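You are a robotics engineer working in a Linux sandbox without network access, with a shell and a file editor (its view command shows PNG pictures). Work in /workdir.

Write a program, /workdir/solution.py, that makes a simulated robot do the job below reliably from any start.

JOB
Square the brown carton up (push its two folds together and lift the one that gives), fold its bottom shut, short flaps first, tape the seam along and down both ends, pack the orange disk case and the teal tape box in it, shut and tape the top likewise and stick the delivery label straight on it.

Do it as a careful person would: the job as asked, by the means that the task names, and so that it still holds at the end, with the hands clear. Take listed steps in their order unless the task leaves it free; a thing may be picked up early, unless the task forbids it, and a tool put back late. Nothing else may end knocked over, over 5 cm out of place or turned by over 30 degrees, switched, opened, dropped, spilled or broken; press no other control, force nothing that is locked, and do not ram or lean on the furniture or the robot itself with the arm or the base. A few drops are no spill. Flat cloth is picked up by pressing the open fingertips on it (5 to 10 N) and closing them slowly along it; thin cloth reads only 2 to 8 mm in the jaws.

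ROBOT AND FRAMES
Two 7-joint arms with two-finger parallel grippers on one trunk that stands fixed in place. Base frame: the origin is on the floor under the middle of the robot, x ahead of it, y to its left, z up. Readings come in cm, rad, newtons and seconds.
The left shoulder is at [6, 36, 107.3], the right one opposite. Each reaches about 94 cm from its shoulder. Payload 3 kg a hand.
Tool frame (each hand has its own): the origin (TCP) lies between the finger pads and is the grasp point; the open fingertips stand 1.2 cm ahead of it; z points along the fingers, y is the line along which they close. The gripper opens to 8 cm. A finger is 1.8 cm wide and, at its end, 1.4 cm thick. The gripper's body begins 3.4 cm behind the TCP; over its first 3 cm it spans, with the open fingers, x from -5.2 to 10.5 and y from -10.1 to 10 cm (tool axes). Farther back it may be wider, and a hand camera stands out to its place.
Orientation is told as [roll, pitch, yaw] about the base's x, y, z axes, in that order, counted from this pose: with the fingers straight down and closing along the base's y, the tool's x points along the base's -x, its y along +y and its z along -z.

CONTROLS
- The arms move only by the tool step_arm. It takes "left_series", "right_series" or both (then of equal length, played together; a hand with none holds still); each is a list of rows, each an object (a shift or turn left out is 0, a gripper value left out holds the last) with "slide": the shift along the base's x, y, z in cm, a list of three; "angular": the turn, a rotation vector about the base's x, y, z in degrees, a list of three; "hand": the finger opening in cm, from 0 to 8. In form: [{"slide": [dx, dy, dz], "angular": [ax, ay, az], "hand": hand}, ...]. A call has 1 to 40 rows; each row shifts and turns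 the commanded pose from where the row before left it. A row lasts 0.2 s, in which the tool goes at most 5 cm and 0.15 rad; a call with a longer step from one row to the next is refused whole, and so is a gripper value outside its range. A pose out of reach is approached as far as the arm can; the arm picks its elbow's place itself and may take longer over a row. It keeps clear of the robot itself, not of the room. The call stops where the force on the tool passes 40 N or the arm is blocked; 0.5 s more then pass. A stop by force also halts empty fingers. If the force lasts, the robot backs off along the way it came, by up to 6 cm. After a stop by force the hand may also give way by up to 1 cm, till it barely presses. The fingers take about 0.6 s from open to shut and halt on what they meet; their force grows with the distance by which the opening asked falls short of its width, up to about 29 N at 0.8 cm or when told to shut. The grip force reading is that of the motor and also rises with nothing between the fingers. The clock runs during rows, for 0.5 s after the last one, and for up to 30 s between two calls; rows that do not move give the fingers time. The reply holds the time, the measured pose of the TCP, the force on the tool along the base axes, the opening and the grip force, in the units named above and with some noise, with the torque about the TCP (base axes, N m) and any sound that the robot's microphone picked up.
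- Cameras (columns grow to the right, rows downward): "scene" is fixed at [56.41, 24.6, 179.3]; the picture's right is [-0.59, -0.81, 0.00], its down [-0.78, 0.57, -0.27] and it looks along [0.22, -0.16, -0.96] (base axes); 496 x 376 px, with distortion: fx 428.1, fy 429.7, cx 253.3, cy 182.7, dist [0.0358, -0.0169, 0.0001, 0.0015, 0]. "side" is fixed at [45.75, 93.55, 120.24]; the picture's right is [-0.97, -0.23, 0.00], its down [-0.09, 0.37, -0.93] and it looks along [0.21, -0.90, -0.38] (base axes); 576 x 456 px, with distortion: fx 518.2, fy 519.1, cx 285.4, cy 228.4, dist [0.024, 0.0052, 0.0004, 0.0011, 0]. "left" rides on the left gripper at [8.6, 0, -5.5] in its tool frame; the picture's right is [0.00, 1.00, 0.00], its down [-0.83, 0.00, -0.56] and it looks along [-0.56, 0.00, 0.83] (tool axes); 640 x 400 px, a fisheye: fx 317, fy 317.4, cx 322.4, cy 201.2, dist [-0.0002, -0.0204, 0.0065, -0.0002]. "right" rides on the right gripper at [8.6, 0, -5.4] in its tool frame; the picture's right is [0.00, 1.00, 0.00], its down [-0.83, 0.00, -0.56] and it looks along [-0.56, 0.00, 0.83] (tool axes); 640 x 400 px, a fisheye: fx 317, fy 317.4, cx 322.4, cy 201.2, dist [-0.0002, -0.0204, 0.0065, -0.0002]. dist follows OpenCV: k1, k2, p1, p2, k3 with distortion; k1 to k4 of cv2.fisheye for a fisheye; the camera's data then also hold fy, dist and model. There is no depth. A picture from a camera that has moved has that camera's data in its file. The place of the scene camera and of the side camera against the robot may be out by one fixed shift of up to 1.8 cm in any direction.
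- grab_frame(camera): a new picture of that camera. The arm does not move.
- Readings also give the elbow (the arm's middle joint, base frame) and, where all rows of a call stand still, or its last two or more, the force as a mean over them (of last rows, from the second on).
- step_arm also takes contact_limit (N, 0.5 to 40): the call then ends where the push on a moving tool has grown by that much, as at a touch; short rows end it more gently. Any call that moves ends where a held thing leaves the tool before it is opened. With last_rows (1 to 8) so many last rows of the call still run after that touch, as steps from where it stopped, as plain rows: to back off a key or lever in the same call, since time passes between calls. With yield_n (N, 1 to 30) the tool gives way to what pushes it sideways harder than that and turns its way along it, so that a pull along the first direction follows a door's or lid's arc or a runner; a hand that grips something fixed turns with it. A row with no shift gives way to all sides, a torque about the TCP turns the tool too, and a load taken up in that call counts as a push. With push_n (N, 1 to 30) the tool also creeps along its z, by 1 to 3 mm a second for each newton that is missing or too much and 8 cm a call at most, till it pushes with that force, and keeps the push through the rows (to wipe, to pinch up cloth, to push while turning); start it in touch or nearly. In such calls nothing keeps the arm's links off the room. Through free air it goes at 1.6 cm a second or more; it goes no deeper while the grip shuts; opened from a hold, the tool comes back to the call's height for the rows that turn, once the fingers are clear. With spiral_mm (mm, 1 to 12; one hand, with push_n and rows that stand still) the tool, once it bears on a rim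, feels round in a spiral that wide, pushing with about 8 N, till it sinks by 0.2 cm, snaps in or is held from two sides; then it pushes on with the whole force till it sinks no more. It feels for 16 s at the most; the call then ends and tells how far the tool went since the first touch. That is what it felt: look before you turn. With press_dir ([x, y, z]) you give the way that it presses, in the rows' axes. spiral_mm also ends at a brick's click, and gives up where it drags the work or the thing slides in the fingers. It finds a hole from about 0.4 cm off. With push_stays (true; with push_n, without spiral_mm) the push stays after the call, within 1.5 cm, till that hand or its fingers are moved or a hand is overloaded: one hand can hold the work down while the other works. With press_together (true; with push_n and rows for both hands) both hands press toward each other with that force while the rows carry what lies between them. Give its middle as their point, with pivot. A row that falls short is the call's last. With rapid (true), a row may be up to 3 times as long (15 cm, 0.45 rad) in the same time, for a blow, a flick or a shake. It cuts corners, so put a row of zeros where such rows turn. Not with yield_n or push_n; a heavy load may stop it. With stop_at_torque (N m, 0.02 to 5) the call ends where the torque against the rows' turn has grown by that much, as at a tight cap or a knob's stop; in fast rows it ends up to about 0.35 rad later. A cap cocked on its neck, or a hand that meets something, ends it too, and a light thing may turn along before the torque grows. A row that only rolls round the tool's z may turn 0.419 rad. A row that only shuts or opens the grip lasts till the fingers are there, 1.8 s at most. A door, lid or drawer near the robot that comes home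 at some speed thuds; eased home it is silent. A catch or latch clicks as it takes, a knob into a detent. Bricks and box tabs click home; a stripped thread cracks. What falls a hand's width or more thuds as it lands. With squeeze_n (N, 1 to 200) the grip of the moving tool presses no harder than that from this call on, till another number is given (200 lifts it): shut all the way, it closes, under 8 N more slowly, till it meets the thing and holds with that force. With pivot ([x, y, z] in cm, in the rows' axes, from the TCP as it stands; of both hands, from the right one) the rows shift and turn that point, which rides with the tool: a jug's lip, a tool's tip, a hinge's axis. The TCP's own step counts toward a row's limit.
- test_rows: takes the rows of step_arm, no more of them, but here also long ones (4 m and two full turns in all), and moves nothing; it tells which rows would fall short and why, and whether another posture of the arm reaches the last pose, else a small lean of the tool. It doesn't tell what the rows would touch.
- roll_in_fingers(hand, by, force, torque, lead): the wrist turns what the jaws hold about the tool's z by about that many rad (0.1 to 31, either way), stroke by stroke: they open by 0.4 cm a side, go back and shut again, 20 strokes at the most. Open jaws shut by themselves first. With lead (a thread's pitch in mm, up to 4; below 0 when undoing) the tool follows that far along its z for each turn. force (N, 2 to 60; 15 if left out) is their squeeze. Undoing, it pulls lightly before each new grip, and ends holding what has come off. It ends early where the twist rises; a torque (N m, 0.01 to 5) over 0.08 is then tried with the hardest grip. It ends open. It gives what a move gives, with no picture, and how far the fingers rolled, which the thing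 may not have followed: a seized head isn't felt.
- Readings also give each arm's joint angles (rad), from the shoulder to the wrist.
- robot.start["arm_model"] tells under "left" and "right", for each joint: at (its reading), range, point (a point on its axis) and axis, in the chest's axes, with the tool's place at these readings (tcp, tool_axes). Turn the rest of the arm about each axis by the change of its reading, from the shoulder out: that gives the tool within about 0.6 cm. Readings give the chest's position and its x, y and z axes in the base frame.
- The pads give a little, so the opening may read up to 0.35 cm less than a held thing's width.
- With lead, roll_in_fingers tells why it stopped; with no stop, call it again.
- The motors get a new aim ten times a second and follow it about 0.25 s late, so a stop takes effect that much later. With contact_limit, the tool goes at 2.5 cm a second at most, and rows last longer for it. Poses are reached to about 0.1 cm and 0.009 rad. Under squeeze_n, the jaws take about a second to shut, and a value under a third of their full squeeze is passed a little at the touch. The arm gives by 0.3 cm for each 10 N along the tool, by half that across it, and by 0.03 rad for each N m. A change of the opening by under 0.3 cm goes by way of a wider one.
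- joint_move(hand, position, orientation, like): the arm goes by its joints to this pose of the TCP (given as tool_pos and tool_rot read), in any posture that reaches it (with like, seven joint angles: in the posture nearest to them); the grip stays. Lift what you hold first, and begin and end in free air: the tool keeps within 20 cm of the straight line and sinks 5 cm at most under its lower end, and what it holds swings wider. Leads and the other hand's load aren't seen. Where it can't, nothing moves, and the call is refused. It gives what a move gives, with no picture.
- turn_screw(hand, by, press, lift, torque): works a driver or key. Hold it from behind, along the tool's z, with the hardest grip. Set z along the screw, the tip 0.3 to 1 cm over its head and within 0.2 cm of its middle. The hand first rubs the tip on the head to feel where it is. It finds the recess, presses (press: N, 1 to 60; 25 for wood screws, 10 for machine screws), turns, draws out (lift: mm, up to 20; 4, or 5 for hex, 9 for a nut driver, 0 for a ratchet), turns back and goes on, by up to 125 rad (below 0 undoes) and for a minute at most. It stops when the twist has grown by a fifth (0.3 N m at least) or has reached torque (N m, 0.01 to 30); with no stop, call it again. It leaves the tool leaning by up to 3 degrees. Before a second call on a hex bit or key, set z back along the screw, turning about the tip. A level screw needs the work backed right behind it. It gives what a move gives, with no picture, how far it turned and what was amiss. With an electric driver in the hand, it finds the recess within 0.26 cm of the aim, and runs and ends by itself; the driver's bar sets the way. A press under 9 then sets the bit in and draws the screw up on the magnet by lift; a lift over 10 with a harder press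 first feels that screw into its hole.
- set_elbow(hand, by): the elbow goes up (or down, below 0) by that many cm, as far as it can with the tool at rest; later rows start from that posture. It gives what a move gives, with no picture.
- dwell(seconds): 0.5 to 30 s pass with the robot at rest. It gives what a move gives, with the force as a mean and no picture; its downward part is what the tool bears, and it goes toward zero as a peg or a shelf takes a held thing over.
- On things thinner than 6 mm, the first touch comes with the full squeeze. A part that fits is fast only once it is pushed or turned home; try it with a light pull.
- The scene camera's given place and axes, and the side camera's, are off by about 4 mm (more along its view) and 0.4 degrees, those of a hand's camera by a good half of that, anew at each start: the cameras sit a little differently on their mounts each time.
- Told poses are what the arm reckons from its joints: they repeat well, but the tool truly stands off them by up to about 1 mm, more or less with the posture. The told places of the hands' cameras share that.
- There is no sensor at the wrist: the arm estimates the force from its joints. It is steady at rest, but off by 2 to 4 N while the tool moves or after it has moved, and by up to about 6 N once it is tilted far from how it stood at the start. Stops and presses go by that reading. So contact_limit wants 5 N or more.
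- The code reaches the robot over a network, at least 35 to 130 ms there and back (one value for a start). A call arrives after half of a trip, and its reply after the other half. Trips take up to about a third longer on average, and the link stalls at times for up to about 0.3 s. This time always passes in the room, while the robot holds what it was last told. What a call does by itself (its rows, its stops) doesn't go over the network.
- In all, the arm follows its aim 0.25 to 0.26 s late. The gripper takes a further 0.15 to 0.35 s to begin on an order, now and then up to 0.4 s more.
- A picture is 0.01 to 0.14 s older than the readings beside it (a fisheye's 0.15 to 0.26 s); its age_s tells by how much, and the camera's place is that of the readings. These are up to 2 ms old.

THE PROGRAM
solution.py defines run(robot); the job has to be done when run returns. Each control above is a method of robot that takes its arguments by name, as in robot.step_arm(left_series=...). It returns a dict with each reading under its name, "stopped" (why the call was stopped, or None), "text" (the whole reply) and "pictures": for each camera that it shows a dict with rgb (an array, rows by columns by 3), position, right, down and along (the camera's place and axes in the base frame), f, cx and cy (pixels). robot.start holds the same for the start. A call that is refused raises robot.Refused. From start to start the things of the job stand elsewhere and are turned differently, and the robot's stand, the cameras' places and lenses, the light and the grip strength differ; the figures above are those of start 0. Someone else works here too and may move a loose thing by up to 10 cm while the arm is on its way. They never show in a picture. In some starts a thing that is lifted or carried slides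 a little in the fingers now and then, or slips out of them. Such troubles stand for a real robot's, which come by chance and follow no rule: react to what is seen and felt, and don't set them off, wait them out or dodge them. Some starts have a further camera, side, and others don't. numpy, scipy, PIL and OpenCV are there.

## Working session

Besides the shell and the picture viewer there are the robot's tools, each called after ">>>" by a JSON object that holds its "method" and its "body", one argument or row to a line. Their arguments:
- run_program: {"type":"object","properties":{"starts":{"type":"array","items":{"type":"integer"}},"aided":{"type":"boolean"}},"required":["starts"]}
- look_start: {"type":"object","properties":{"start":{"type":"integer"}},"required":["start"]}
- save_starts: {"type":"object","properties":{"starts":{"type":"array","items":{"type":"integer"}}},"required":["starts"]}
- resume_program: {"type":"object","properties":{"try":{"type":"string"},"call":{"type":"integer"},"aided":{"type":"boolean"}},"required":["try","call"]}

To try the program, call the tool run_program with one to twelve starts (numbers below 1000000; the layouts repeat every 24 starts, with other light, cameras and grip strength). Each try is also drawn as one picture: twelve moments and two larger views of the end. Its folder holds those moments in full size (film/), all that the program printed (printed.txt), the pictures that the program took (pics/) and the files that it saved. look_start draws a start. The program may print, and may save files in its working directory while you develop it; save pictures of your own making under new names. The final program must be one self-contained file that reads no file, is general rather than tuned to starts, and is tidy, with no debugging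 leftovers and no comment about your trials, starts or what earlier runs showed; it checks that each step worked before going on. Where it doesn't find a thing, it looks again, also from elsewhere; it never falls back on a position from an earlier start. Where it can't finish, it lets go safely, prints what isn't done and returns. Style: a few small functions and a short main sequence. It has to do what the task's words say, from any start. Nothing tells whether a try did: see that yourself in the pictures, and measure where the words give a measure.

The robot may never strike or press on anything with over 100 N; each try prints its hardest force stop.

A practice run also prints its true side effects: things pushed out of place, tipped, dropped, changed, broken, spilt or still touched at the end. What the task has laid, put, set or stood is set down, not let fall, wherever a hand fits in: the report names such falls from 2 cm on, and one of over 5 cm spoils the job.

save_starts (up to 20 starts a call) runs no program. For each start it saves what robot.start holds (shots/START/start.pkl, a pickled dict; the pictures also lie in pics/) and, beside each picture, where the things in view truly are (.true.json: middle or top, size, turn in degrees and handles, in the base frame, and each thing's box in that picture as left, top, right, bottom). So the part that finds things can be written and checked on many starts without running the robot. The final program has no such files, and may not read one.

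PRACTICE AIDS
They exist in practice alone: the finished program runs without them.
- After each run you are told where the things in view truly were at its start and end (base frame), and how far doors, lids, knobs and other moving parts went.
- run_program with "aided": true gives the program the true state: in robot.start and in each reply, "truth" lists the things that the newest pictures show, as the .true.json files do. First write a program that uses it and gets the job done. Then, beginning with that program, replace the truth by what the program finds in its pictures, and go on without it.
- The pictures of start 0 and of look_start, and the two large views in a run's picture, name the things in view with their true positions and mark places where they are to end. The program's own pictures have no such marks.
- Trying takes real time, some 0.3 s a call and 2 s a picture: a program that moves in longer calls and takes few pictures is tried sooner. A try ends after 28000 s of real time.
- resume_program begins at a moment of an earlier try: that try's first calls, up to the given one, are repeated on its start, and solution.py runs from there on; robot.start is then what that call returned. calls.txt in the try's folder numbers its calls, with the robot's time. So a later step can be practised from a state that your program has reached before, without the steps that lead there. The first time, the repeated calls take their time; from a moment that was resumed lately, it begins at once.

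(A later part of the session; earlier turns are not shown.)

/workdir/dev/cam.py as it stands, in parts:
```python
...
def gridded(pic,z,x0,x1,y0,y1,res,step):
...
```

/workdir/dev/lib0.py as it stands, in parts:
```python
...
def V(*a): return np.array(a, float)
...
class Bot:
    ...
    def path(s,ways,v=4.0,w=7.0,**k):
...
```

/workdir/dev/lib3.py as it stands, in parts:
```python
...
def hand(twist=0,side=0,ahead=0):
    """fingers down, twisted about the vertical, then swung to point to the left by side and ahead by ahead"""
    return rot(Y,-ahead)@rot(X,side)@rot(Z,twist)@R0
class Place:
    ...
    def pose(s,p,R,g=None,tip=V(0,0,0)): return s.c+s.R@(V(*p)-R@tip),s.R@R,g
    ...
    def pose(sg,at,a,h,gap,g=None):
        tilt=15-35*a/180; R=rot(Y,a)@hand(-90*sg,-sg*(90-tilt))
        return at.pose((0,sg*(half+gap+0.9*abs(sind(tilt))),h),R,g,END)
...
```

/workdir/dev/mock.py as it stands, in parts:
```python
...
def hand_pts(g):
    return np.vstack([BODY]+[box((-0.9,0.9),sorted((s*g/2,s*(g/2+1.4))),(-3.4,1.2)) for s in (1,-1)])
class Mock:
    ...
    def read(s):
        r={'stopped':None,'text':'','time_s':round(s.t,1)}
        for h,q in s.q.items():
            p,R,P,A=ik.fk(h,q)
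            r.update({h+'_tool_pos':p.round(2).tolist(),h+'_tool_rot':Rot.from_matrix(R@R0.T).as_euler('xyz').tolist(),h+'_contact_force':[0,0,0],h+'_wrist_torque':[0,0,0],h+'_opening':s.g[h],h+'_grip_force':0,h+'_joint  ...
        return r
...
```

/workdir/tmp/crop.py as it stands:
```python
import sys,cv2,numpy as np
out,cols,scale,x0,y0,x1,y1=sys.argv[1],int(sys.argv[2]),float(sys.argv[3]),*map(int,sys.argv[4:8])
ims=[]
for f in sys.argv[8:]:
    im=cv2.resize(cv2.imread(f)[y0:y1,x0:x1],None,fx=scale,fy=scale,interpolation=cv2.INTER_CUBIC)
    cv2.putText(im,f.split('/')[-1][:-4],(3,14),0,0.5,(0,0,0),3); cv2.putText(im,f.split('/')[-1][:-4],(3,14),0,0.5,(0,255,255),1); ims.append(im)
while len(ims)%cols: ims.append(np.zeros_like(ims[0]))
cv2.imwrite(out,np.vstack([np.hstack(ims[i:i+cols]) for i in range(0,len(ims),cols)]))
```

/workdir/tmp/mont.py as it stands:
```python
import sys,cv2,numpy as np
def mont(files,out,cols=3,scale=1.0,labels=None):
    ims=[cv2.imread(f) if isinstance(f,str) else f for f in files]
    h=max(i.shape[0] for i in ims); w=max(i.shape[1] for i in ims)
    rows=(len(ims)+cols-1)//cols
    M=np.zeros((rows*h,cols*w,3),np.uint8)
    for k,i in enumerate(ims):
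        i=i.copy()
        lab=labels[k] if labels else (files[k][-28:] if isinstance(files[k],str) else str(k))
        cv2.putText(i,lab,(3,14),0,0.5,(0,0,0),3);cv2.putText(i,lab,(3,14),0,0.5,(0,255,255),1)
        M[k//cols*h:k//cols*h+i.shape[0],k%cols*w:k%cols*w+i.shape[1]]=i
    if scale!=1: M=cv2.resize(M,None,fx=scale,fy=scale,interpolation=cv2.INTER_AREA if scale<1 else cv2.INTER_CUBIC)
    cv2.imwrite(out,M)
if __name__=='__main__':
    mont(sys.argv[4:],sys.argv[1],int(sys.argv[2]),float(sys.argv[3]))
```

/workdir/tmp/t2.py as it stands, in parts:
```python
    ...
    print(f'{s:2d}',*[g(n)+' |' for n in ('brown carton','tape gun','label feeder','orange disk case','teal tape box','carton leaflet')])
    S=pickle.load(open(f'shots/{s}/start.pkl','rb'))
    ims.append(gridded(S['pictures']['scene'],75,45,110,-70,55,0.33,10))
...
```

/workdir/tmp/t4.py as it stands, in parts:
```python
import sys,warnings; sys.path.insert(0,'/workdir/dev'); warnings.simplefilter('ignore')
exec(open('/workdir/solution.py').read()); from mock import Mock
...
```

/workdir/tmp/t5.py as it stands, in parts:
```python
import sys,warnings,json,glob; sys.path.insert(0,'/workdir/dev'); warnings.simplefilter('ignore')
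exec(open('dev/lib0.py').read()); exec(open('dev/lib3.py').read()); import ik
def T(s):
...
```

View /workdir/tmp/a.png

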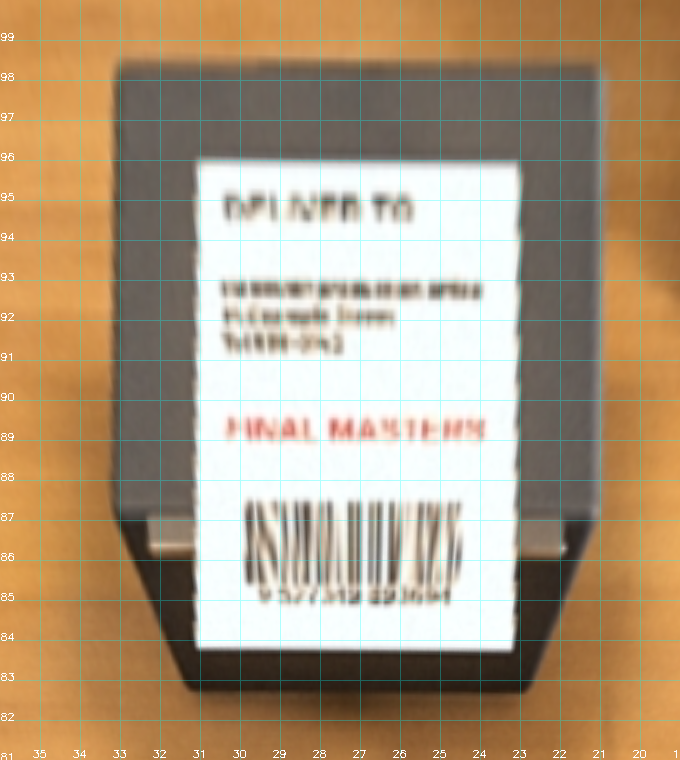

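```bash
cd /workdir; python3 - <<'E'
import pickle,sys,cv2; sys.path.insert(0,'dev'); from cam import *
pic,t=pickle.load(open('runs/003_start1/lab0_left.pkl','rb'))
t=t.get('things',t) if isinstance(t,dict) else t
print([x for x in t if 'label' in x['name']]); print({k:v for k,v in pic.items() if k!='rgb'})
E
python3 - <<'E'
import json,glob
for s in range(24):
    d={}
    for f in glob.glob(f'/workdir/shots/{s}/pics/*.true.json'):
        t=json.load(open(f)); t=t.get('things',t) if isinstance(t,dict) else t
        d.update({x['name']:x for x in t})
    print(s,*[(d[n]['size'],d[n]['foot_top_z'][1]) if n in d else None for n in('delivery label','label feeder','orange disk case','teal tape box','brown carton','red tape gun')])
E
```

```text
[{'name': 'delivery label', 'centre': [89.5, 27.5, 82.5], 'size': [7.6, 11.4, 0.0], 'yaw': -90.0, 'tilt': 0, 'foot_top_z': [82.4, 82.6]}, {'name': 'label feeder', 'centre': [92.1, 27.5, 78.7], 'size': [12.0, 11.8, 7.5], 'yaw': -90.0, 'tilt': 0, 'foot_top_z': [75.0, 82.5]}]
{'position': array([ 72.07,  26.97, 100.02]), 'right': array([0.0053, 1.    , 0.003 ]), 'down': array([ 0.7285, -0.0059,  0.685 ]), 'along': array([ 0.685 , -0.0013, -0.7285]), 'f': 317.0, 'cx': 322.4, 'cy': 201.2, 'fy': 317.4, 'dist': array([-0.0002, -0.0204,  0.0065, -0.0002]), 'model': 'fisheye', 'age_s': 0.236}
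0 ([7.6, 11.4, 0.0], 82.6) None ([5.5, 10.5, 3.4], 78.4) ([5.6, 8.0, 2.4], 77.4) ([21.0, 9.6, 0.4], 75.3) None
1 ([7.6, 11.4, 0.0], 82.6) None ([5.5, 10.5, 3.4], 78.4) ([5.6, 8.0, 2.4], 77.4) ([21.0, 9.6, 0.4], 75.3) ([30.7, 12.5, 5.8], 80.8)
2 ([7.6, 11.4, 0.0], 82.6) None ([5.5, 10.5, 3.4], 78.4) ([5.6, 8.0, 2.4], 77.4) ([21.0, 9.6, 0.4], 75.3) ([30.7, 12.5, 5.8], 80.8)
3 ([7.6, 11.4, 0.0], 82.6) ([12.0, 11.8, 7.5], 82.5) ([5.5, 10.5, 3.4], 78.4) ([5.6, 8.0, 2.4], 77.4) ([21.0, 9.6, 0.4], 75.3) None
4 ([7.6, 11.4, 0.0], 82.6) ([12.0, 11.8, 7.5], 82.5) ([5.5, 10.5, 3.4], 78.4) ([5.6, 8.0, 2.4], 77.4) ([21.0, 9.6, 0.4], 75.3) ([30.7, 12.5, 5.8], 80.8)
5 ([7.6, 11.4, 0.0], 82.6) None ([5.5, 10.5, 3.4], 78.4) ([5.6, 8.0, 2.4], 77.4) ([21.0, 9.6, 0.4], 75.3) ([30.7, 12.5, 5.8], 80.8)
6 ([7.6, 11.4, 0.0], 82.6) None ([5.5, 10.5, 3.4], 78.4) ([5.6, 8.0, 2.4], 77.4) ([21.0, 9.6, 0.4], 75.3) None
7 ([7.6, 11.4, 0.0], 82.6) None ([5.5, 10.5, 3.4], 78.4) ([5.6, 8.0, 2.4], 77.4) ([21.0, 9.6, 0.4], 75.3) ([30.7, 12.5, 5.8], 80.8)
8 ([7.6, 11.4, 0.0], 82.6) None ([5.5, 10.5, 3.4], 78.4) ([5.6, 8.0, 2.4], 77.4) ([21.0, 9.6, 0.4], 75.3) ([30.7, 12.5, 5.8], 80.8)
9 ([7.6, 11.4, 0.0], 82.6) None ([5.5, 10.5, 3.4], 78.4) ([5.6, 8.0, 2.4], 77.4) ([21.0, 9.6, 0.4], 75.3) ([30.7, 12.5, 5.8], 80.8)
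10 ([7.6, 11.4, 0.0], 82.6) None ([5.5, 10.5, 3.4], 78.4) ([5.6, 8.0, 2.4], 77.4) ([21.0, 9.6, 0.4], 75.3) None
11 ([7.6, 11.4, 0.0], 82.6) ([12.0, 11.8, 7.5], 82.5) ([5.5, 10.5, 3.4], 78.4) ([5.6, 8.0, 2.4], 77.4) ([21.0, 9.6, 0.4], 75.3) ([30.7, 12.5, 5.8], 80.8)
12 ([7.6, 11.4, 0.0], 82.6) None ([5.5, 10.5, 3.4], 78.4) ([5.6, 8.0, 2.4], 77.4) ([21.0, 9.6, 0.4], 75.3) None
13 ([7.6, 11.4, 0.0], 82.6) None ([5.5, 10.5, 3.4], 78.4) ([5.6, 8.0, 2.4], 77.4) None None
14 ([7.6, 11.4, 0.0], 82.6) ([12.0, 11.8, 7.5], 82.5) ([5.5, 10.5, 3.4], 78.4) ([5.6, 8.0, 2.4], 77.4) ([21.0, 9.6, 0.4], 75.3) None
15 ([7.6, 11.4, 0.0], 82.6) None ([5.5, 10.5, 3.4], 78.4) ([5.6, 8.0, 2.4], 77.4) ([21.0, 9.6, 0.4], 75.3) None
16 ([7.6, 11.4, 0.0], 82.6) None ([5.5, 10.5, 3.4], 78.4) ([5.6, 8.0, 2.4], 77.4) ([21.0, 9.6, 0.4], 75.3) None
17 ([7.6, 11.4, 0.0], 82.6) None ([5.5, 10.5, 3.4], 78.4) ([5.6, 8.0, 2.4], 77.4) ([21.0, 9.6, 0.4], 75.3) ([30.7, 12.5, 5.8], 80.8)
18 ([7.6, 11.4, 0.0], 82.6) None ([5.5, 10.5, 3.4], 78.4) ([5.6, 8.0, 2.4], 77.4) ([21.0, 9.6, 0.4], 75.3) None
19 ([7.6, 11.4, 0.0], 82.6) None ([5.5, 10.5, 3.4], 78.4) ([5.6, 8.0, 2.4], 77.4) ([21.0, 9.6, 0.4], 75.3) ([30.7, 12.5, 5.8], 80.8)
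20 ([7.6, 11.4, 0.0], 82.6) None ([5.5, 10.5, 3.4], 78.4) ([5.6, 8.0, 2.4], 77.4) ([21.0, 9.6, 0.4], 75.3) ([30.7, 12.5, 5.8], 80.8)
21 ([7.6, 11.4, 0.0], 82.6) None ([5.5, 10.5, 3.4], 78.4) ([5.6, 8.0, 2.4], 77.4) ([21.0, 9.6, 0.4], 75.3) ([30.7, 12.5, 5.8], 80.8)
22 ([7.6, 11.4, 0.0], 82.6) None ([5.5, 10.5, 3.4], 78.4) ([5.6, 8.0, 2.4], 77.4) ([21.0, 9.6, 0.4], 75.3) ([30.7, 12.5, 5.8], 80.8)
23 ([7.6, 11.4, 0.0], 82.6) ([12.0, 11.8, 7.5], 82.5) ([5.5, 10.5, 3.4], 78.4) ([5.6, 8.0, 2.4], 77.4) ([21.0, 9.6, 0.4], 75.3) None
```

>>> {"method": "resume_program", "body": {
  "try": "runs/025_start14",
  "call": 256,
  "aided": true
}}

```text
start 14: the program ran to its end; ended at 534 s after 26 calls; force stops 1, the hardest at 40 N; side effects: none; picture: runs/026_start14/film.png
truly, at the start (base frame, cm): brown carton middle [70.3, -3.3, 75.2], turned -100.0 degrees; orange disk case middle [57.4, 18.0, 76.7], turned -9.0 degrees; brown carton inside top [66.2, -2.5, 82.8], turned -100.0 degrees; teal tape box middle [70.2, 26.7, 76.2], turned 119.0 degrees; delivery label middle [89.5, 17.5, 82.5], turned -90.0 degrees; brown carton back bottom flap middle [59.2, -16.5, 76.1], turned to 0.0 degrees (shut 90.0, open 0.0); brown carton right bottom flap middle [59.0, -19.5, 75.4], turned to -0.0 degrees (shut 90.0, open 0.0); brown carton back wall middle [67.7, -18.0, 76.1], turned to 178.0 degrees (shut 90.0, open 0.0); brown carton right wall middle [67.1, -21.0, 75.4], turned to 2.0 degrees (shut 90.0, open 0.0); brown carton front bottom flap middle [61.8, -1.8, 75.2], turned to 0.0 degrees (shut 90.0, open 0.0); brown carton left bottom flap middle [62.7, 1.1, 75.8], turned to 0.0 degrees (shut 90.0, open 0.0); label feeder middle [92.1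, 17.5, 78.7], turned -90.0 degrees; brown carton left wall middle [70.9, -0.3, 75.8], turned to 2.0 degrees (shut 90.0, open 0.0); brown carton back top flap middle [76.2, -19.6, 76.1], turned to 0.0 degrees (shut 90.0, open 0.0); brown carton right top flap middle [75.2, -22.5, 75.4], turned to -0.0 degrees (shut 90.0, open 0.0); brown carton left top flap middle [79.0, -1.8, 75.8], turned to 0.0 degrees (shut 90.0, open 0.0)
truly, at the end (base frame, cm): brown carton middle [66.6, -16.4, 80.0], turned 179.0 degrees; delivery label middle [65.7, -5.0, 85.0], turned -90.0 degrees; brown carton front top flap middle [66.6, -12.6, 84.8], turned to 90.5 degrees (shut 90.0, open 0.0); brown carton back top flap middle [66.0, -4.9, 84.8], turned to 90.4 degrees (shut 90.0, open 0.0); brown carton right top flap middle [59.4, -8.5, 83.9], turned to 97.4 degrees (shut 90.0, open 0.0); brown carton left top flap middle [73.3, -9.0, 83.6], turned to 102.5 degrees (shut 90.0, open 0.0); brown carton front bottom flap middle [66.6, -12.6, 75.2], turned to 90.0 degrees (shut 90.0, open 0.0); brown carton back wall middle [66.1, -1.1, 80.0], turned to 92.5 degrees (shut 90.0, open 0.0); brown carton right wall middle [55.6, -8.6, 80.0], turned to 87.5 degrees (shut 90.0, open 0.0); brown carton left wall middle [77.0, -8.8, 80.0], turned to 87.5 degrees (shut 90.0, open 0.0); red tape gun middle [75.7, -39.0, 77.9], turned 2.0 degrees; label feeder middle [92.1, 17.5, 78.7], turned -90.0 degrees; carton leaflet middle [109.9, -15.0, 88.3], turned -90.0 degrees
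truly, parts that move: brown carton back bottom flap turns from 90 (shut) to 0 (open) degrees: 0 at the start, 0 to 0 on the way, 0 at the end; brown carton right bottom flap turns from 90 (shut) to 0 (open) degrees: -0 at the start, -0 to -0 on the way, -0 at the end; brown carton back wall turns from 90 (shut) to 0 (open) degrees: 178 at the start, 92.5 to 178 on the way, 92.5 at the end; brown carton right wall turns from 90 (shut) to 0 (open) degrees: 2 at the start, 2 to 87.5 on the way, 87.5 at the end; brown carton front bottom flap turns from 90 (shut) to 0 (open) degrees: 0 at the start, 0 to 90 on the way, 90 at the end; brown carton left bottom flap turns from 90 (shut) to 0 (open) degrees: 0 at the start, 0 to 0 on the way, 0 at the end; brown carton left wall turns from 90 (shut) to 0 (open) degrees: 2 at the start, 2 to 87.5 on the way, 87.5 at the end; brown carton back top flap turns from 90 (shut) to 0 (open) degrees: 0 at the start, 0 to 90.5 on the way, 90.4 at the end
[0.77 0.   0.64]
N0 t 506.9 | l p[62.77 -5.15 87.84] F[-1.1 -0.9 1.2] o2.97 | r p[65.98 -20.06 89.93] F[-2.0 -1.0 0.3] o7.98
      [66.2, -5.0, 86.3] -90.0 0 [84.9, 87.6]
N1 t 508.5 | l p[61.78 -5.14 87.9] F[-1.2 -0.5 0.9] o2.97 | r p[65.98 -20.06 89.93] F[-2.2 -1.3 0.2] o7.98
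      [66.0, -5.0, 86.0] -90.0 0 [84.9, 87.1]
N2 t 510.1 | l p[60.81 -5.19 87.9] F[-1.0 -0.8 1.1] o2.97 | r p[65.98 -20.06 89.93] F[-2.6 -1.1 0.7] o7.98
      [65.8, -5.0, 85.6] -90.0 0 [84.9, 86.4]
N3 t 512.2 | l p[59.3 -5.13 88.09] F[-2.1 -2.1 2.6] o2.97 | r p[65.98 -20.06 89.93] F[-1.8 -1.1 0.6] o7.98
      [65.7, -5.0, 85.0] -90.0 0 [84.9, 85.0]
N4 t 514.7 | l p[57.76 -5.15 91.59] F[-0.7 -0.1 0.7] o2.97 | r p[65.98 -20.06 89.93] F[-0.9 -0.8 0.2] o7.98
      [65.7, -5.0, 85.0] -90.0 0 [84.9, 85.0]
N5 t 518.7 | l p[66.76 -5.23 94.08] F[-2.5 -0.1 0.4] o2.97 | r p[66.0 -20.05 89.92] F[-1.3 -0.7 1.2] o7.98
      [65.7, -5.0, 85.0] -90.0 0 [84.9, 85.0]
dab t 522.6 | l p[66.75 -5.21 86.42] F[-3.7 1.3 11.1] o2.97 | r p[65.97 -25.99 92.91] F[-2.5 -1.1 -1.0] o7.98
dab t 526.5 | l p[64.47 -5.21 86.39] F[-3.4 1.4 10.3] o2.97 | r p[65.99 -26.0 92.91] F[-0.9 -0.1 -0.6] o7.98
dab t 530.2 | l p[62.22 -5.16 86.39] F[-4.1 2.6 11.6] o2.97 | r p[65.99 -26.0 92.91] F[-1.0 0.3 -0.9] o7.98
N6 t 533.6 | l p[62.15 -5.19 96.13] F[-0.7 -1.5 0.2] o2.97 | r p[65.97 -20.02 89.91] F[0.4 -1.2 1.1] o7.98
      [65.7, -5.0, 85.0] -90.0 0 [84.9, 85.0]
```

```bash
cd /workdir; R=runs/026_start14; python3 tmp/crop.py tmp/a.png 3 1.5 220 150 500 380 $R/N{0,1,2,3,4,6}_right.png
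```

```text
(no output)
```

View /workdir/tmp/a.png

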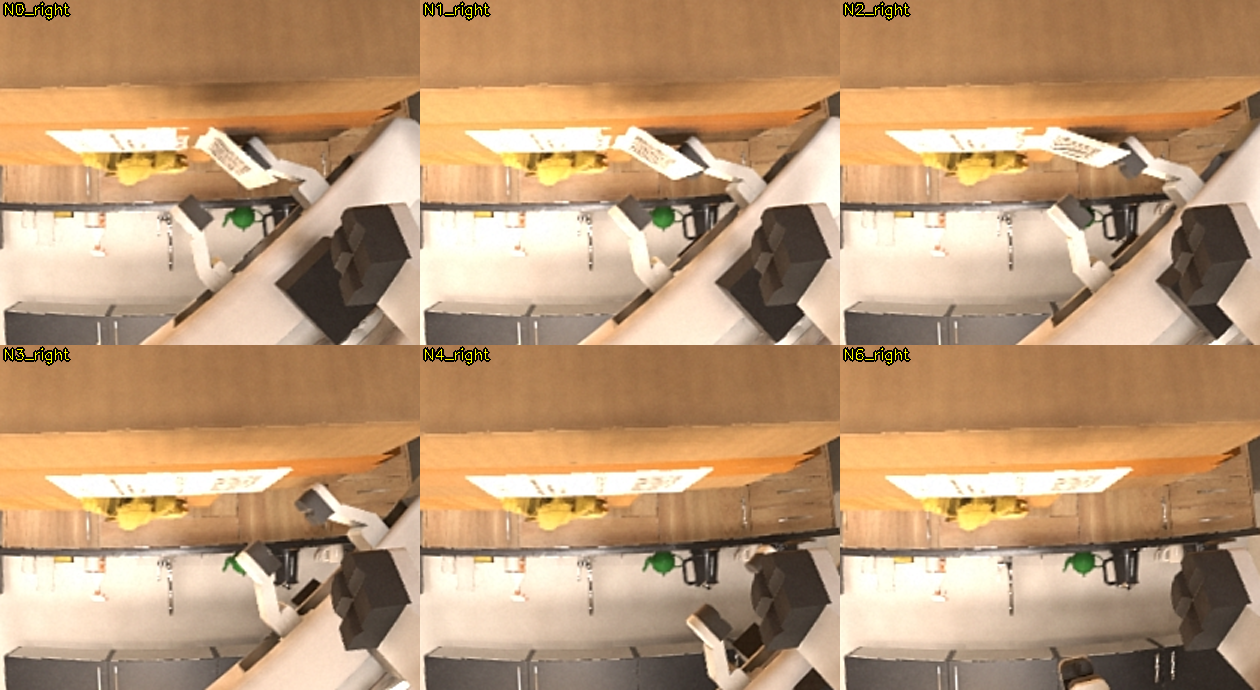

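```bash
cd /workdir; python3 tmp/mont.py tmp/a.png 4 0.75 shots/{0,1,2,3,4,5,6,7,8,9,10,11}/pics/000_scene.png; python3 tmp/mont.py tmp/b.png 4 0.75 shots/{12,13,14,15,16,17,18,19,20,21,22,23}/pics/000_scene.png
```

```text
(no output)
```

View /workdir/tmp/a.png

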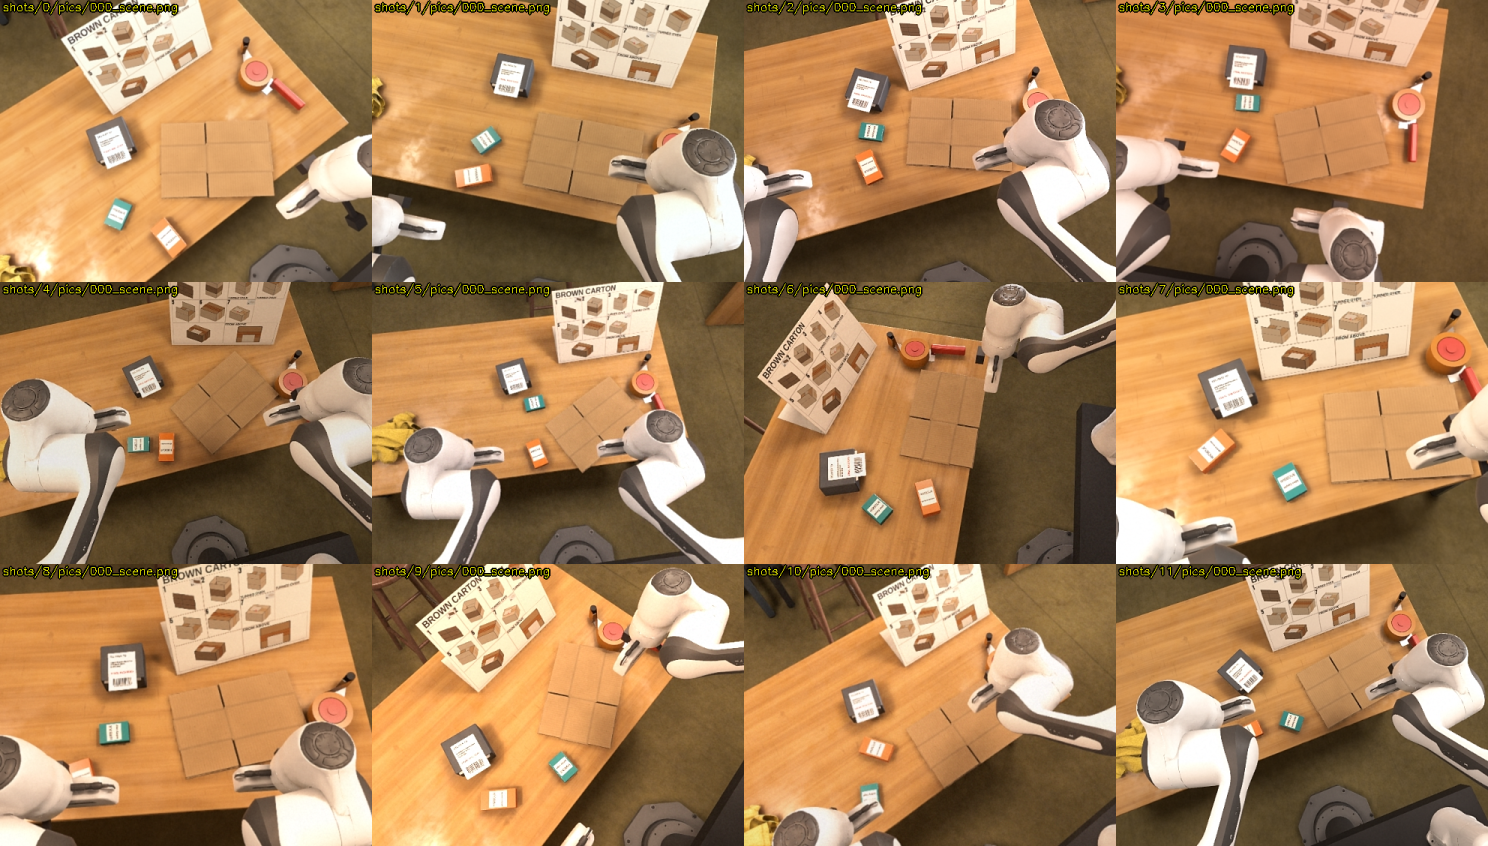

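View /workdir/tmp/b.png

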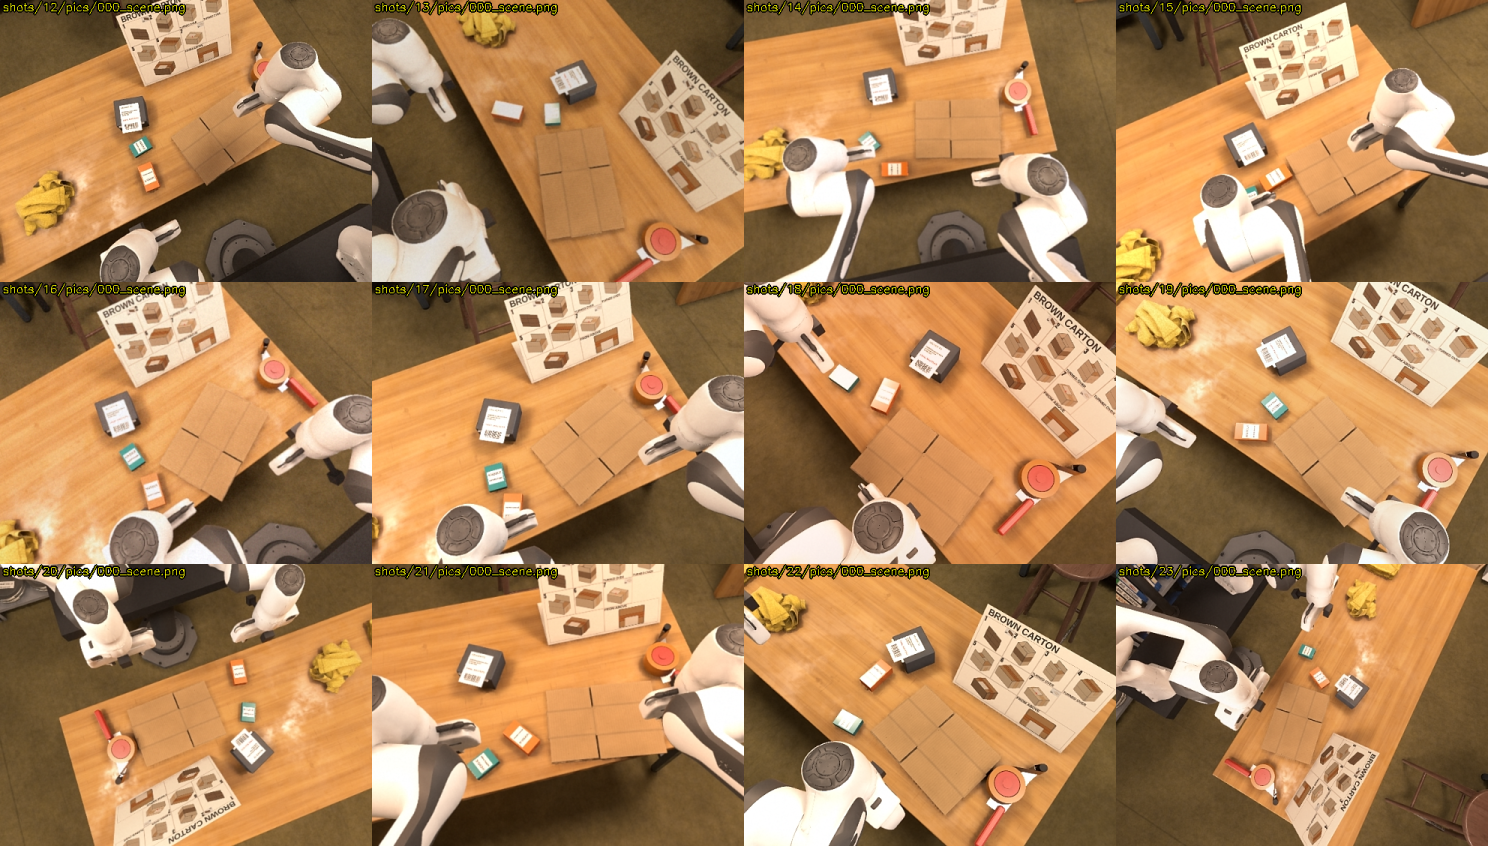

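```bash
cd /workdir; cat > tmp/t6.py <<'E'
import sys,warnings,json,glob,pickle; sys.path.insert(0,'/workdir/dev'); warnings.simplefilter('ignore')
exec(open('dev/lib0.py').read()); exec(open('dev/lib3.py').read()); import mock, cam
def T(s):
    d={}
    for f in glob.glob(f'shots/{s}/pics/*.true.json'):
        t=json.load(open(f)); t=t.get('things',t) if isinstance(t,dict) else t
        d.update({x['name']:x for x in t})
    return d
ims=[]
for s in range(24):
    t=T(s); l=t['delivery label']; L=Place(l['centre'],l['yaw']+90); out=[]
    for n,hh in (('orange disk case',3.4),('teal tape box',2.4)):
        it=t[n]; res=[]
        for off in (0,2):
          best=-9
          for tw in (-90,90):
            for o in (-off,off):
                p,R,_=Place(it['centre'],it['yaw']).pose((0,o,hh-0.1),hand(tw)); P=p+mock.hand_pts(8)@R.T
                Q=(P-L.c)@L.R
                d1=np.linalg.norm(np.maximum(0,np.abs(Q-V(2.9,0,3.75))-V(6.2,6,3.75)),axis=1).min()
                d2=np.linalg.norm(np.maximum(0,np.abs(Q-V(0,0,7.5))-V(5.7,3.8,0.1)),axis=1).min()
                best=max(best,min(d1,d2))
          res.append(round(best,1))
        out.append(f"{it['centre'][:2]} {it['yaw']:4.0f} {res}")
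    print(s,l['centre'][:2],l['yaw']+90,'|',*out)
    S=pickle.load(open(f'shots/{s}/start.pkl','rb')); pic=S['pictures']['scene']
    for k in('position','right','down','along'): pic[k]=np.array(pic[k])
    im=cam.gridded(pic,75,45,110,-75,75,0.33,10); cv2.putText(im,str(s),(20,15),0,0.6,(0,255,255),2); ims.append(im)
cv2.imwrite('tmp/a.png',np.vstack([np.hstack(ims[i:i+3]) for i in range(0,24,3)]))
E
python3 tmp/t6.py | sed 's/np.float64//g'
```

```text
0 [89.5, 28.2] -13.0 | [58.1, 30.1]   95 [(19.8), (21.8)] [72.7, 38.5] -149 [(7.8), (9.4)]
1 [89.5, 27.5] 0.0 | [57.6, 32.0] -157 [(16.0), (17.0)] [69.7, 31.3]   49 [(7.6), (9.6)]
2 [92.0, 9.9] -30.0 | [68.5, 14.1]  100 [(11.7), (13.5)] [80.3, 10.9]  -23 [(0.0), (0.0)]
3 [87.1, 7.2] 3.0 | [62.8, 6.3] -111 [(12.7), (14.7)] [78.0, 5.2] -174 [(0.0), (0.0)]
4 [87.0, 8.3] 13.0 | [61.5, 6.6]   76 [(13.9), (15.7)] [65.2, 16.6]  -12 [(6.2), (6.5)]
5 [90.1, 17.7] 11.0 | [59.6, 12.2]  -75 [(20.0), (22.0)] [80.8, 11.1]    7 [(0.0), (0.0)]
6 [89.6, -5.3] 20.0 | [63.6, -2.3] -152 [(9.9), (11.4)] [78.0, 4.1] -118 [(2.8), (4.8)]
7 [92.5, 28.5] 9.0 | [80.4, 36.3]   29 [(2.1), (4.0)] [67.7, 19.4]  -76 [(15.1), (17.1)]
8 [89.8, 8.0] 2.0 | [61.3, 18.7]  106 [(17.1), (19.0)] [73.9, 11.1]    3 [(0.0), (0.0)]
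9 [84.6, 27.5] -17.0 | [70.4, 31.3]  -46 [(0.0), (1.4)] [61.7, 11.4]   82 [(12.7), (14.5)]
10 [90.0, 5.5] -14.0 | [75.8, 10.1]  -53 [(0.0), (1.8)] [63.5, 20.0]   64 [(18.6), (20.6)]
11 [82.2, 13.2] 26.0 | [62.8, 19.8]    4 [(3.8), (4.9)] [61.0, 3.1]  -39 [(11.4), (13.4)]
12 [87.5, 20.4] -16.0 | [63.9, 23.9]   86 [(12.4), (14.4)] [76.6, 22.1] -175 [(0.0), (0.0)]
13 [86.6, 30.5] -6.0 | [62.6, 33.7]   46 [(10.5), (12.4)] [76.0, 24.5]  152 [(0.3), (1.5)]
14 [89.5, 17.5] 0.0 | [57.4, 18.0]   -9 [(16.1), (16.4)] [70.2, 26.7]  119 [(6.1), (7.8)]
15 [89.5, 17.5] 0.0 | [76.6, 13.6] -176 [(0.0), (0.0)] [74.0, 24.4]  -96 [(4.9), (6.9)]
16 [89.9, 26.0] -12.0 | [64.0, 29.7] -107 [(15.0), (17.0)] [77.6, 29.5]  -90 [(1.5), (3.5)]
17 [87.1, 14.7] -33.0 | [60.8, 19.7]   65 [(14.7), (16.6)] [72.9, 20.8]  -98 [(3.9), (5.7)]
18 [91.4, 7.6] 14.0 | [74.2, 8.9]  116 [(5.2), (7.1)] [68.0, 22.8] -166 [(12.7), (14.5)]
19 [85.9, 36.7] -28.0 | [59.4, 28.9]   31 [(10.6), (11.1)] [71.1, 27.8]  166 [(3.7), (5.5)]
20 [91.0, 8.7] 21.0 | [61.3, 18.3] -102 [(19.0), (21.0)] [78.7, 15.6]   64 [(2.2), (4.2)]
21 [89.7, 13.7] -29.0 | [65.6, 4.2]  127 [(13.6), (15.5)] [60.5, 16.9]   28 [(13.3), (15.0)]
22 [90.8, 11.6] -25.0 | [78.3, 14.6]  -92 [(1.3), (3.1)] [60.0, 9.9]   11 [(13.7), (14.0)]
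23 [89.0, 7.7] -10.0 | [74.1, 6.4] -115 [(3.2), (5.1)] [61.2, 16.2]   96 [(17.4), (19.4)]
```

View /workdir/tmp/a.png

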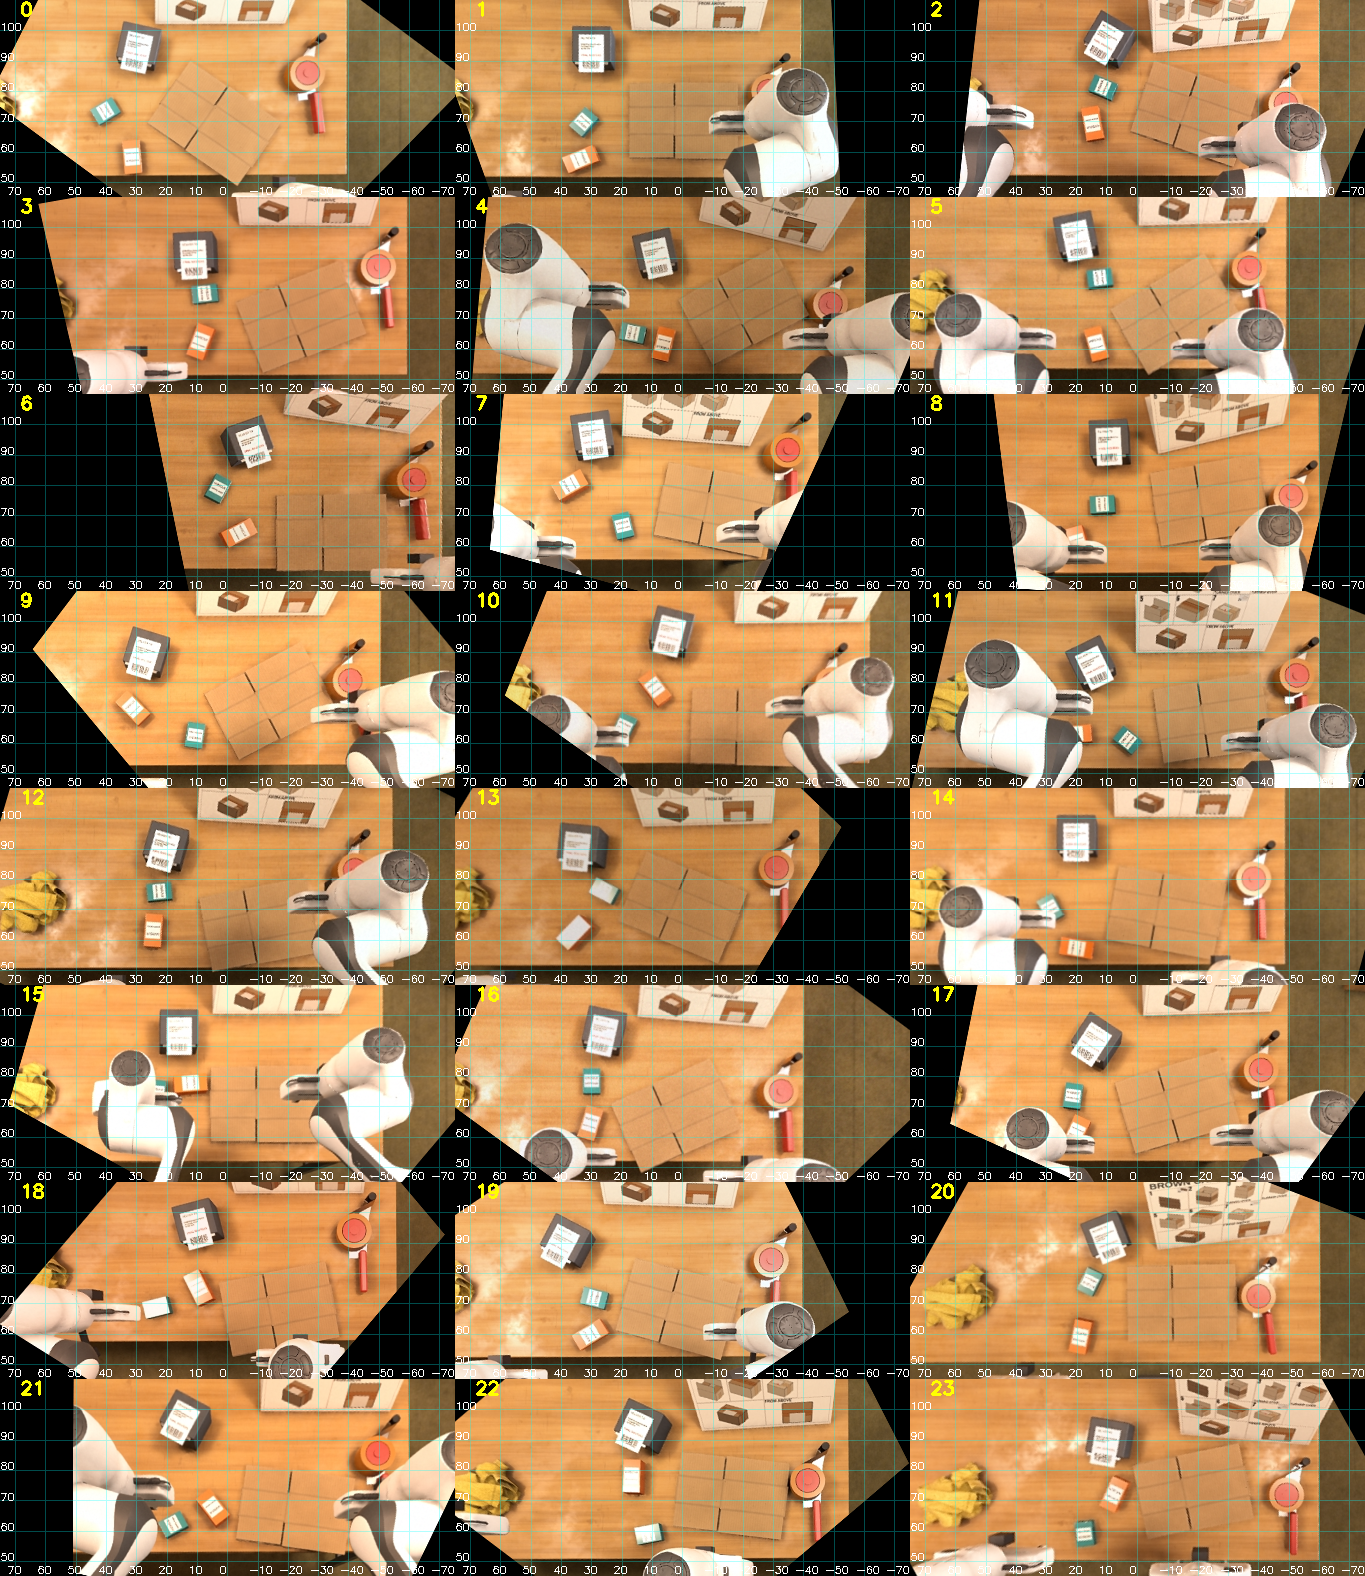

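```bash
cd /workdir; grep -n "tip_over\|pinch_yaw\|drag(" dev/e*.py | head; grep -h "q16\|q111\|qback\|qfree\|hug\|stood\|^y[012]\|pressed" runs/01[012]_start*/printed.txt | cut -c1-210; grep -h "   >" runs/0[12]*/printed.txt | cut -c1-200 | sort | uniq -c | sort -rn | head -20
```

```text
dev/e6.py:18:def drag(b,c,yaw,goal):
dev/e6.py:47:def tip_over(b,c,dest,ext,off=V(0,0,0)):
dev/e6.py:67:    drag(b,c,yaw,(xb,yb+10.5))
dev/e6.py:70:    tip_over(b,V(mid[0],mid[1],85.85),V(xb,yb,0),(12.4,10.85),V(0,0,2.5))
dev/e7.py:18:def drag(b,c,yaw,goal):
dev/e7.py:45:def tip_over(b,c,dest,ext,half,r0,off):
dev/e7.py:66:    drag(b,c,yaw,(xb,-1))
dev/e7.py:69:    tip_over(b,V(mid[0],mid[1],82.85),V(xb,yb,0),(12.4,7.85),10.85,-45,V(0,0,2))
dev/e8.py:10:def pinch_yaw(b,c,goal,ztop):
dev/e8.py:33:    mid,C,th,fl=pinch_yaw(b,mid,V(66,-8,0),99.8)
pressed t 38.7 | l p[66.42 20.79 76.38] F[-2.1 12.3 4.6] o5.11 | r p[66.44 -17.32 76.58] F[1.1 -12.7 0.4] o5.0
q16 mid 66.49 1.44 78.46 | u -0.01 -0.99 -0.16 | w 1.00 -0.01 -0.00 | th 2.0 
qfree mid 67.47 1.25 79.65 | u -0.03 -1.00 0.00 | w 1.00 -0.03 0.00 | th 34.6 rb=1 Kb=1 lb=2
hug t 56.1 | l p[68.1 11.27 88.23] F[-2.9 18.6 10.2] o6.05 | r p[68.08 -8.96 88.05] F[0.9 -24.5 -0.8] o5.98
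hug mid 67.69 5.15 78.75 | u -0.03 -1.00 0.00 | w 1.00 -0.03 0.00 | th 26.6 Kb=1 lb=1
stood mid 65.55 5.91 77.99 | u 0.01 -1.00 -0.00 | w 1.00 0.01 -0.00 | th 20.4 ft=1 Kb=1 lb=1 lt=-1
pressed t 41.4 | l p[67.28 18.21 76.4] F[-7.6 30.8 7.5] o5.08 | r p[67.69 -21.93 76.78] F[5.1 -26.1 1.2] o5.11
q16 mid 67.35 -1.94 75.63 | u -0.24 -0.97 -0.00 | w 0.97 -0.24 0.00 | th 2.0 
q111 mid 64.12 7.90 82.97 | u -0.14 -0.99 -0.06 | w 0.99 -0.15 0.08 | th 125.7 fb=1 ft=1 Kt=1 lb=1
qback mid 63.37 4.51 82.09 | u -0.08 -1.00 -0.00 | w 1.00 -0.08 -0.00 | th 63.4 fb=1 ft=1 Kt=1 lb=1
qfree mid 63.37 4.51 82.09 | u -0.08 -1.00 -0.00 | w 1.00 -0.08 -0.00 | th 63.4 fb=1 ft=1 Kt=1 lb=1
hug t 62.2 | l p[63.72 17.65 84.69] F[-5.5 21.9 10.4] o5.95 | r p[64.03 -8.33 84.88] F[3.1 -16.8 6.0] o6.12
hug mid 63.57 5.33 82.64 | u -0.04 -1.00 0.00 | w 1.00 -0.04 -0.00 | th 75.5 fb=1 ft=1 Kt=1 lb=1
stood mid 65.62 -8.52 87.40 | u 0.04 -1.00 -0.00 | w 0.00 0.00 -1.00 | th 81.7 fb=1 lb=1
     27    > stops so far: 1, the hardest at 44 N
      8    > heard: rip
      5    > right joints allow a turn about the tool's z of: [0.873, -5.411]
      5    > heard: rip <class 'str'>
      3    > left joints allow a turn about the tool's z of: [4.887, -1.222]
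      3    > heard: snap
      2    > right joints allow a turn about the tool's z of: [2.618, -4.189]
      2    > right joints allow a turn about the tool's z of: [0.873, -5.585]
      2    > right joints allow a turn about the tool's z of: [0.873, -5.061]
      2    > left joints allow a turn about the tool's z of: [4.887, -1.92]
      1    > stopped in row 6 (left hand): the force on the tool passed its limit at 42 N (the readings are from after the stop); the commanded pose is now the measured one
      1    > stopped in row 3 (right hand): the force on the tool passed its limit at 44 N (the readings are from after the stop); the commanded pose is now the measured one
      1    > stopped in row 3 (left hand): the force on the tool passed its limit at 46 N (the readings are from after the stop); the commanded pose is now the measured one
      1    > stopped in row 3 (left hand): the force on the tool passed its limit at 42 N (the readings are from after the stop); the commanded pose is now the measured one
      1    > stopped in row 22 (left hand): the force on the tool passed its limit at 50 N (the readings are from after the stop); the commanded pose is now the measured one
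      1    > stopped in row 19 (left hand): the force on the tool passed its limit at 40 N (the readings are from after the stop); the commanded pose is now the measured one
      1    > stopped in row 15 (right hand): the force on the tool passed its limit at 47 N (the readings are from after the stop); the commanded pose is now the measured one
      1    > stopped in row 1 (left hand): the force on the tool passed its limit at 40 N (the readings are from after the stop); the commanded pose is now the measured one
      1    > right joints allow a turn about the tool's z of: [4.014, -2.618]
      1    > right joints allow a turn about the tool's z of: [2.618, -4.014]
```

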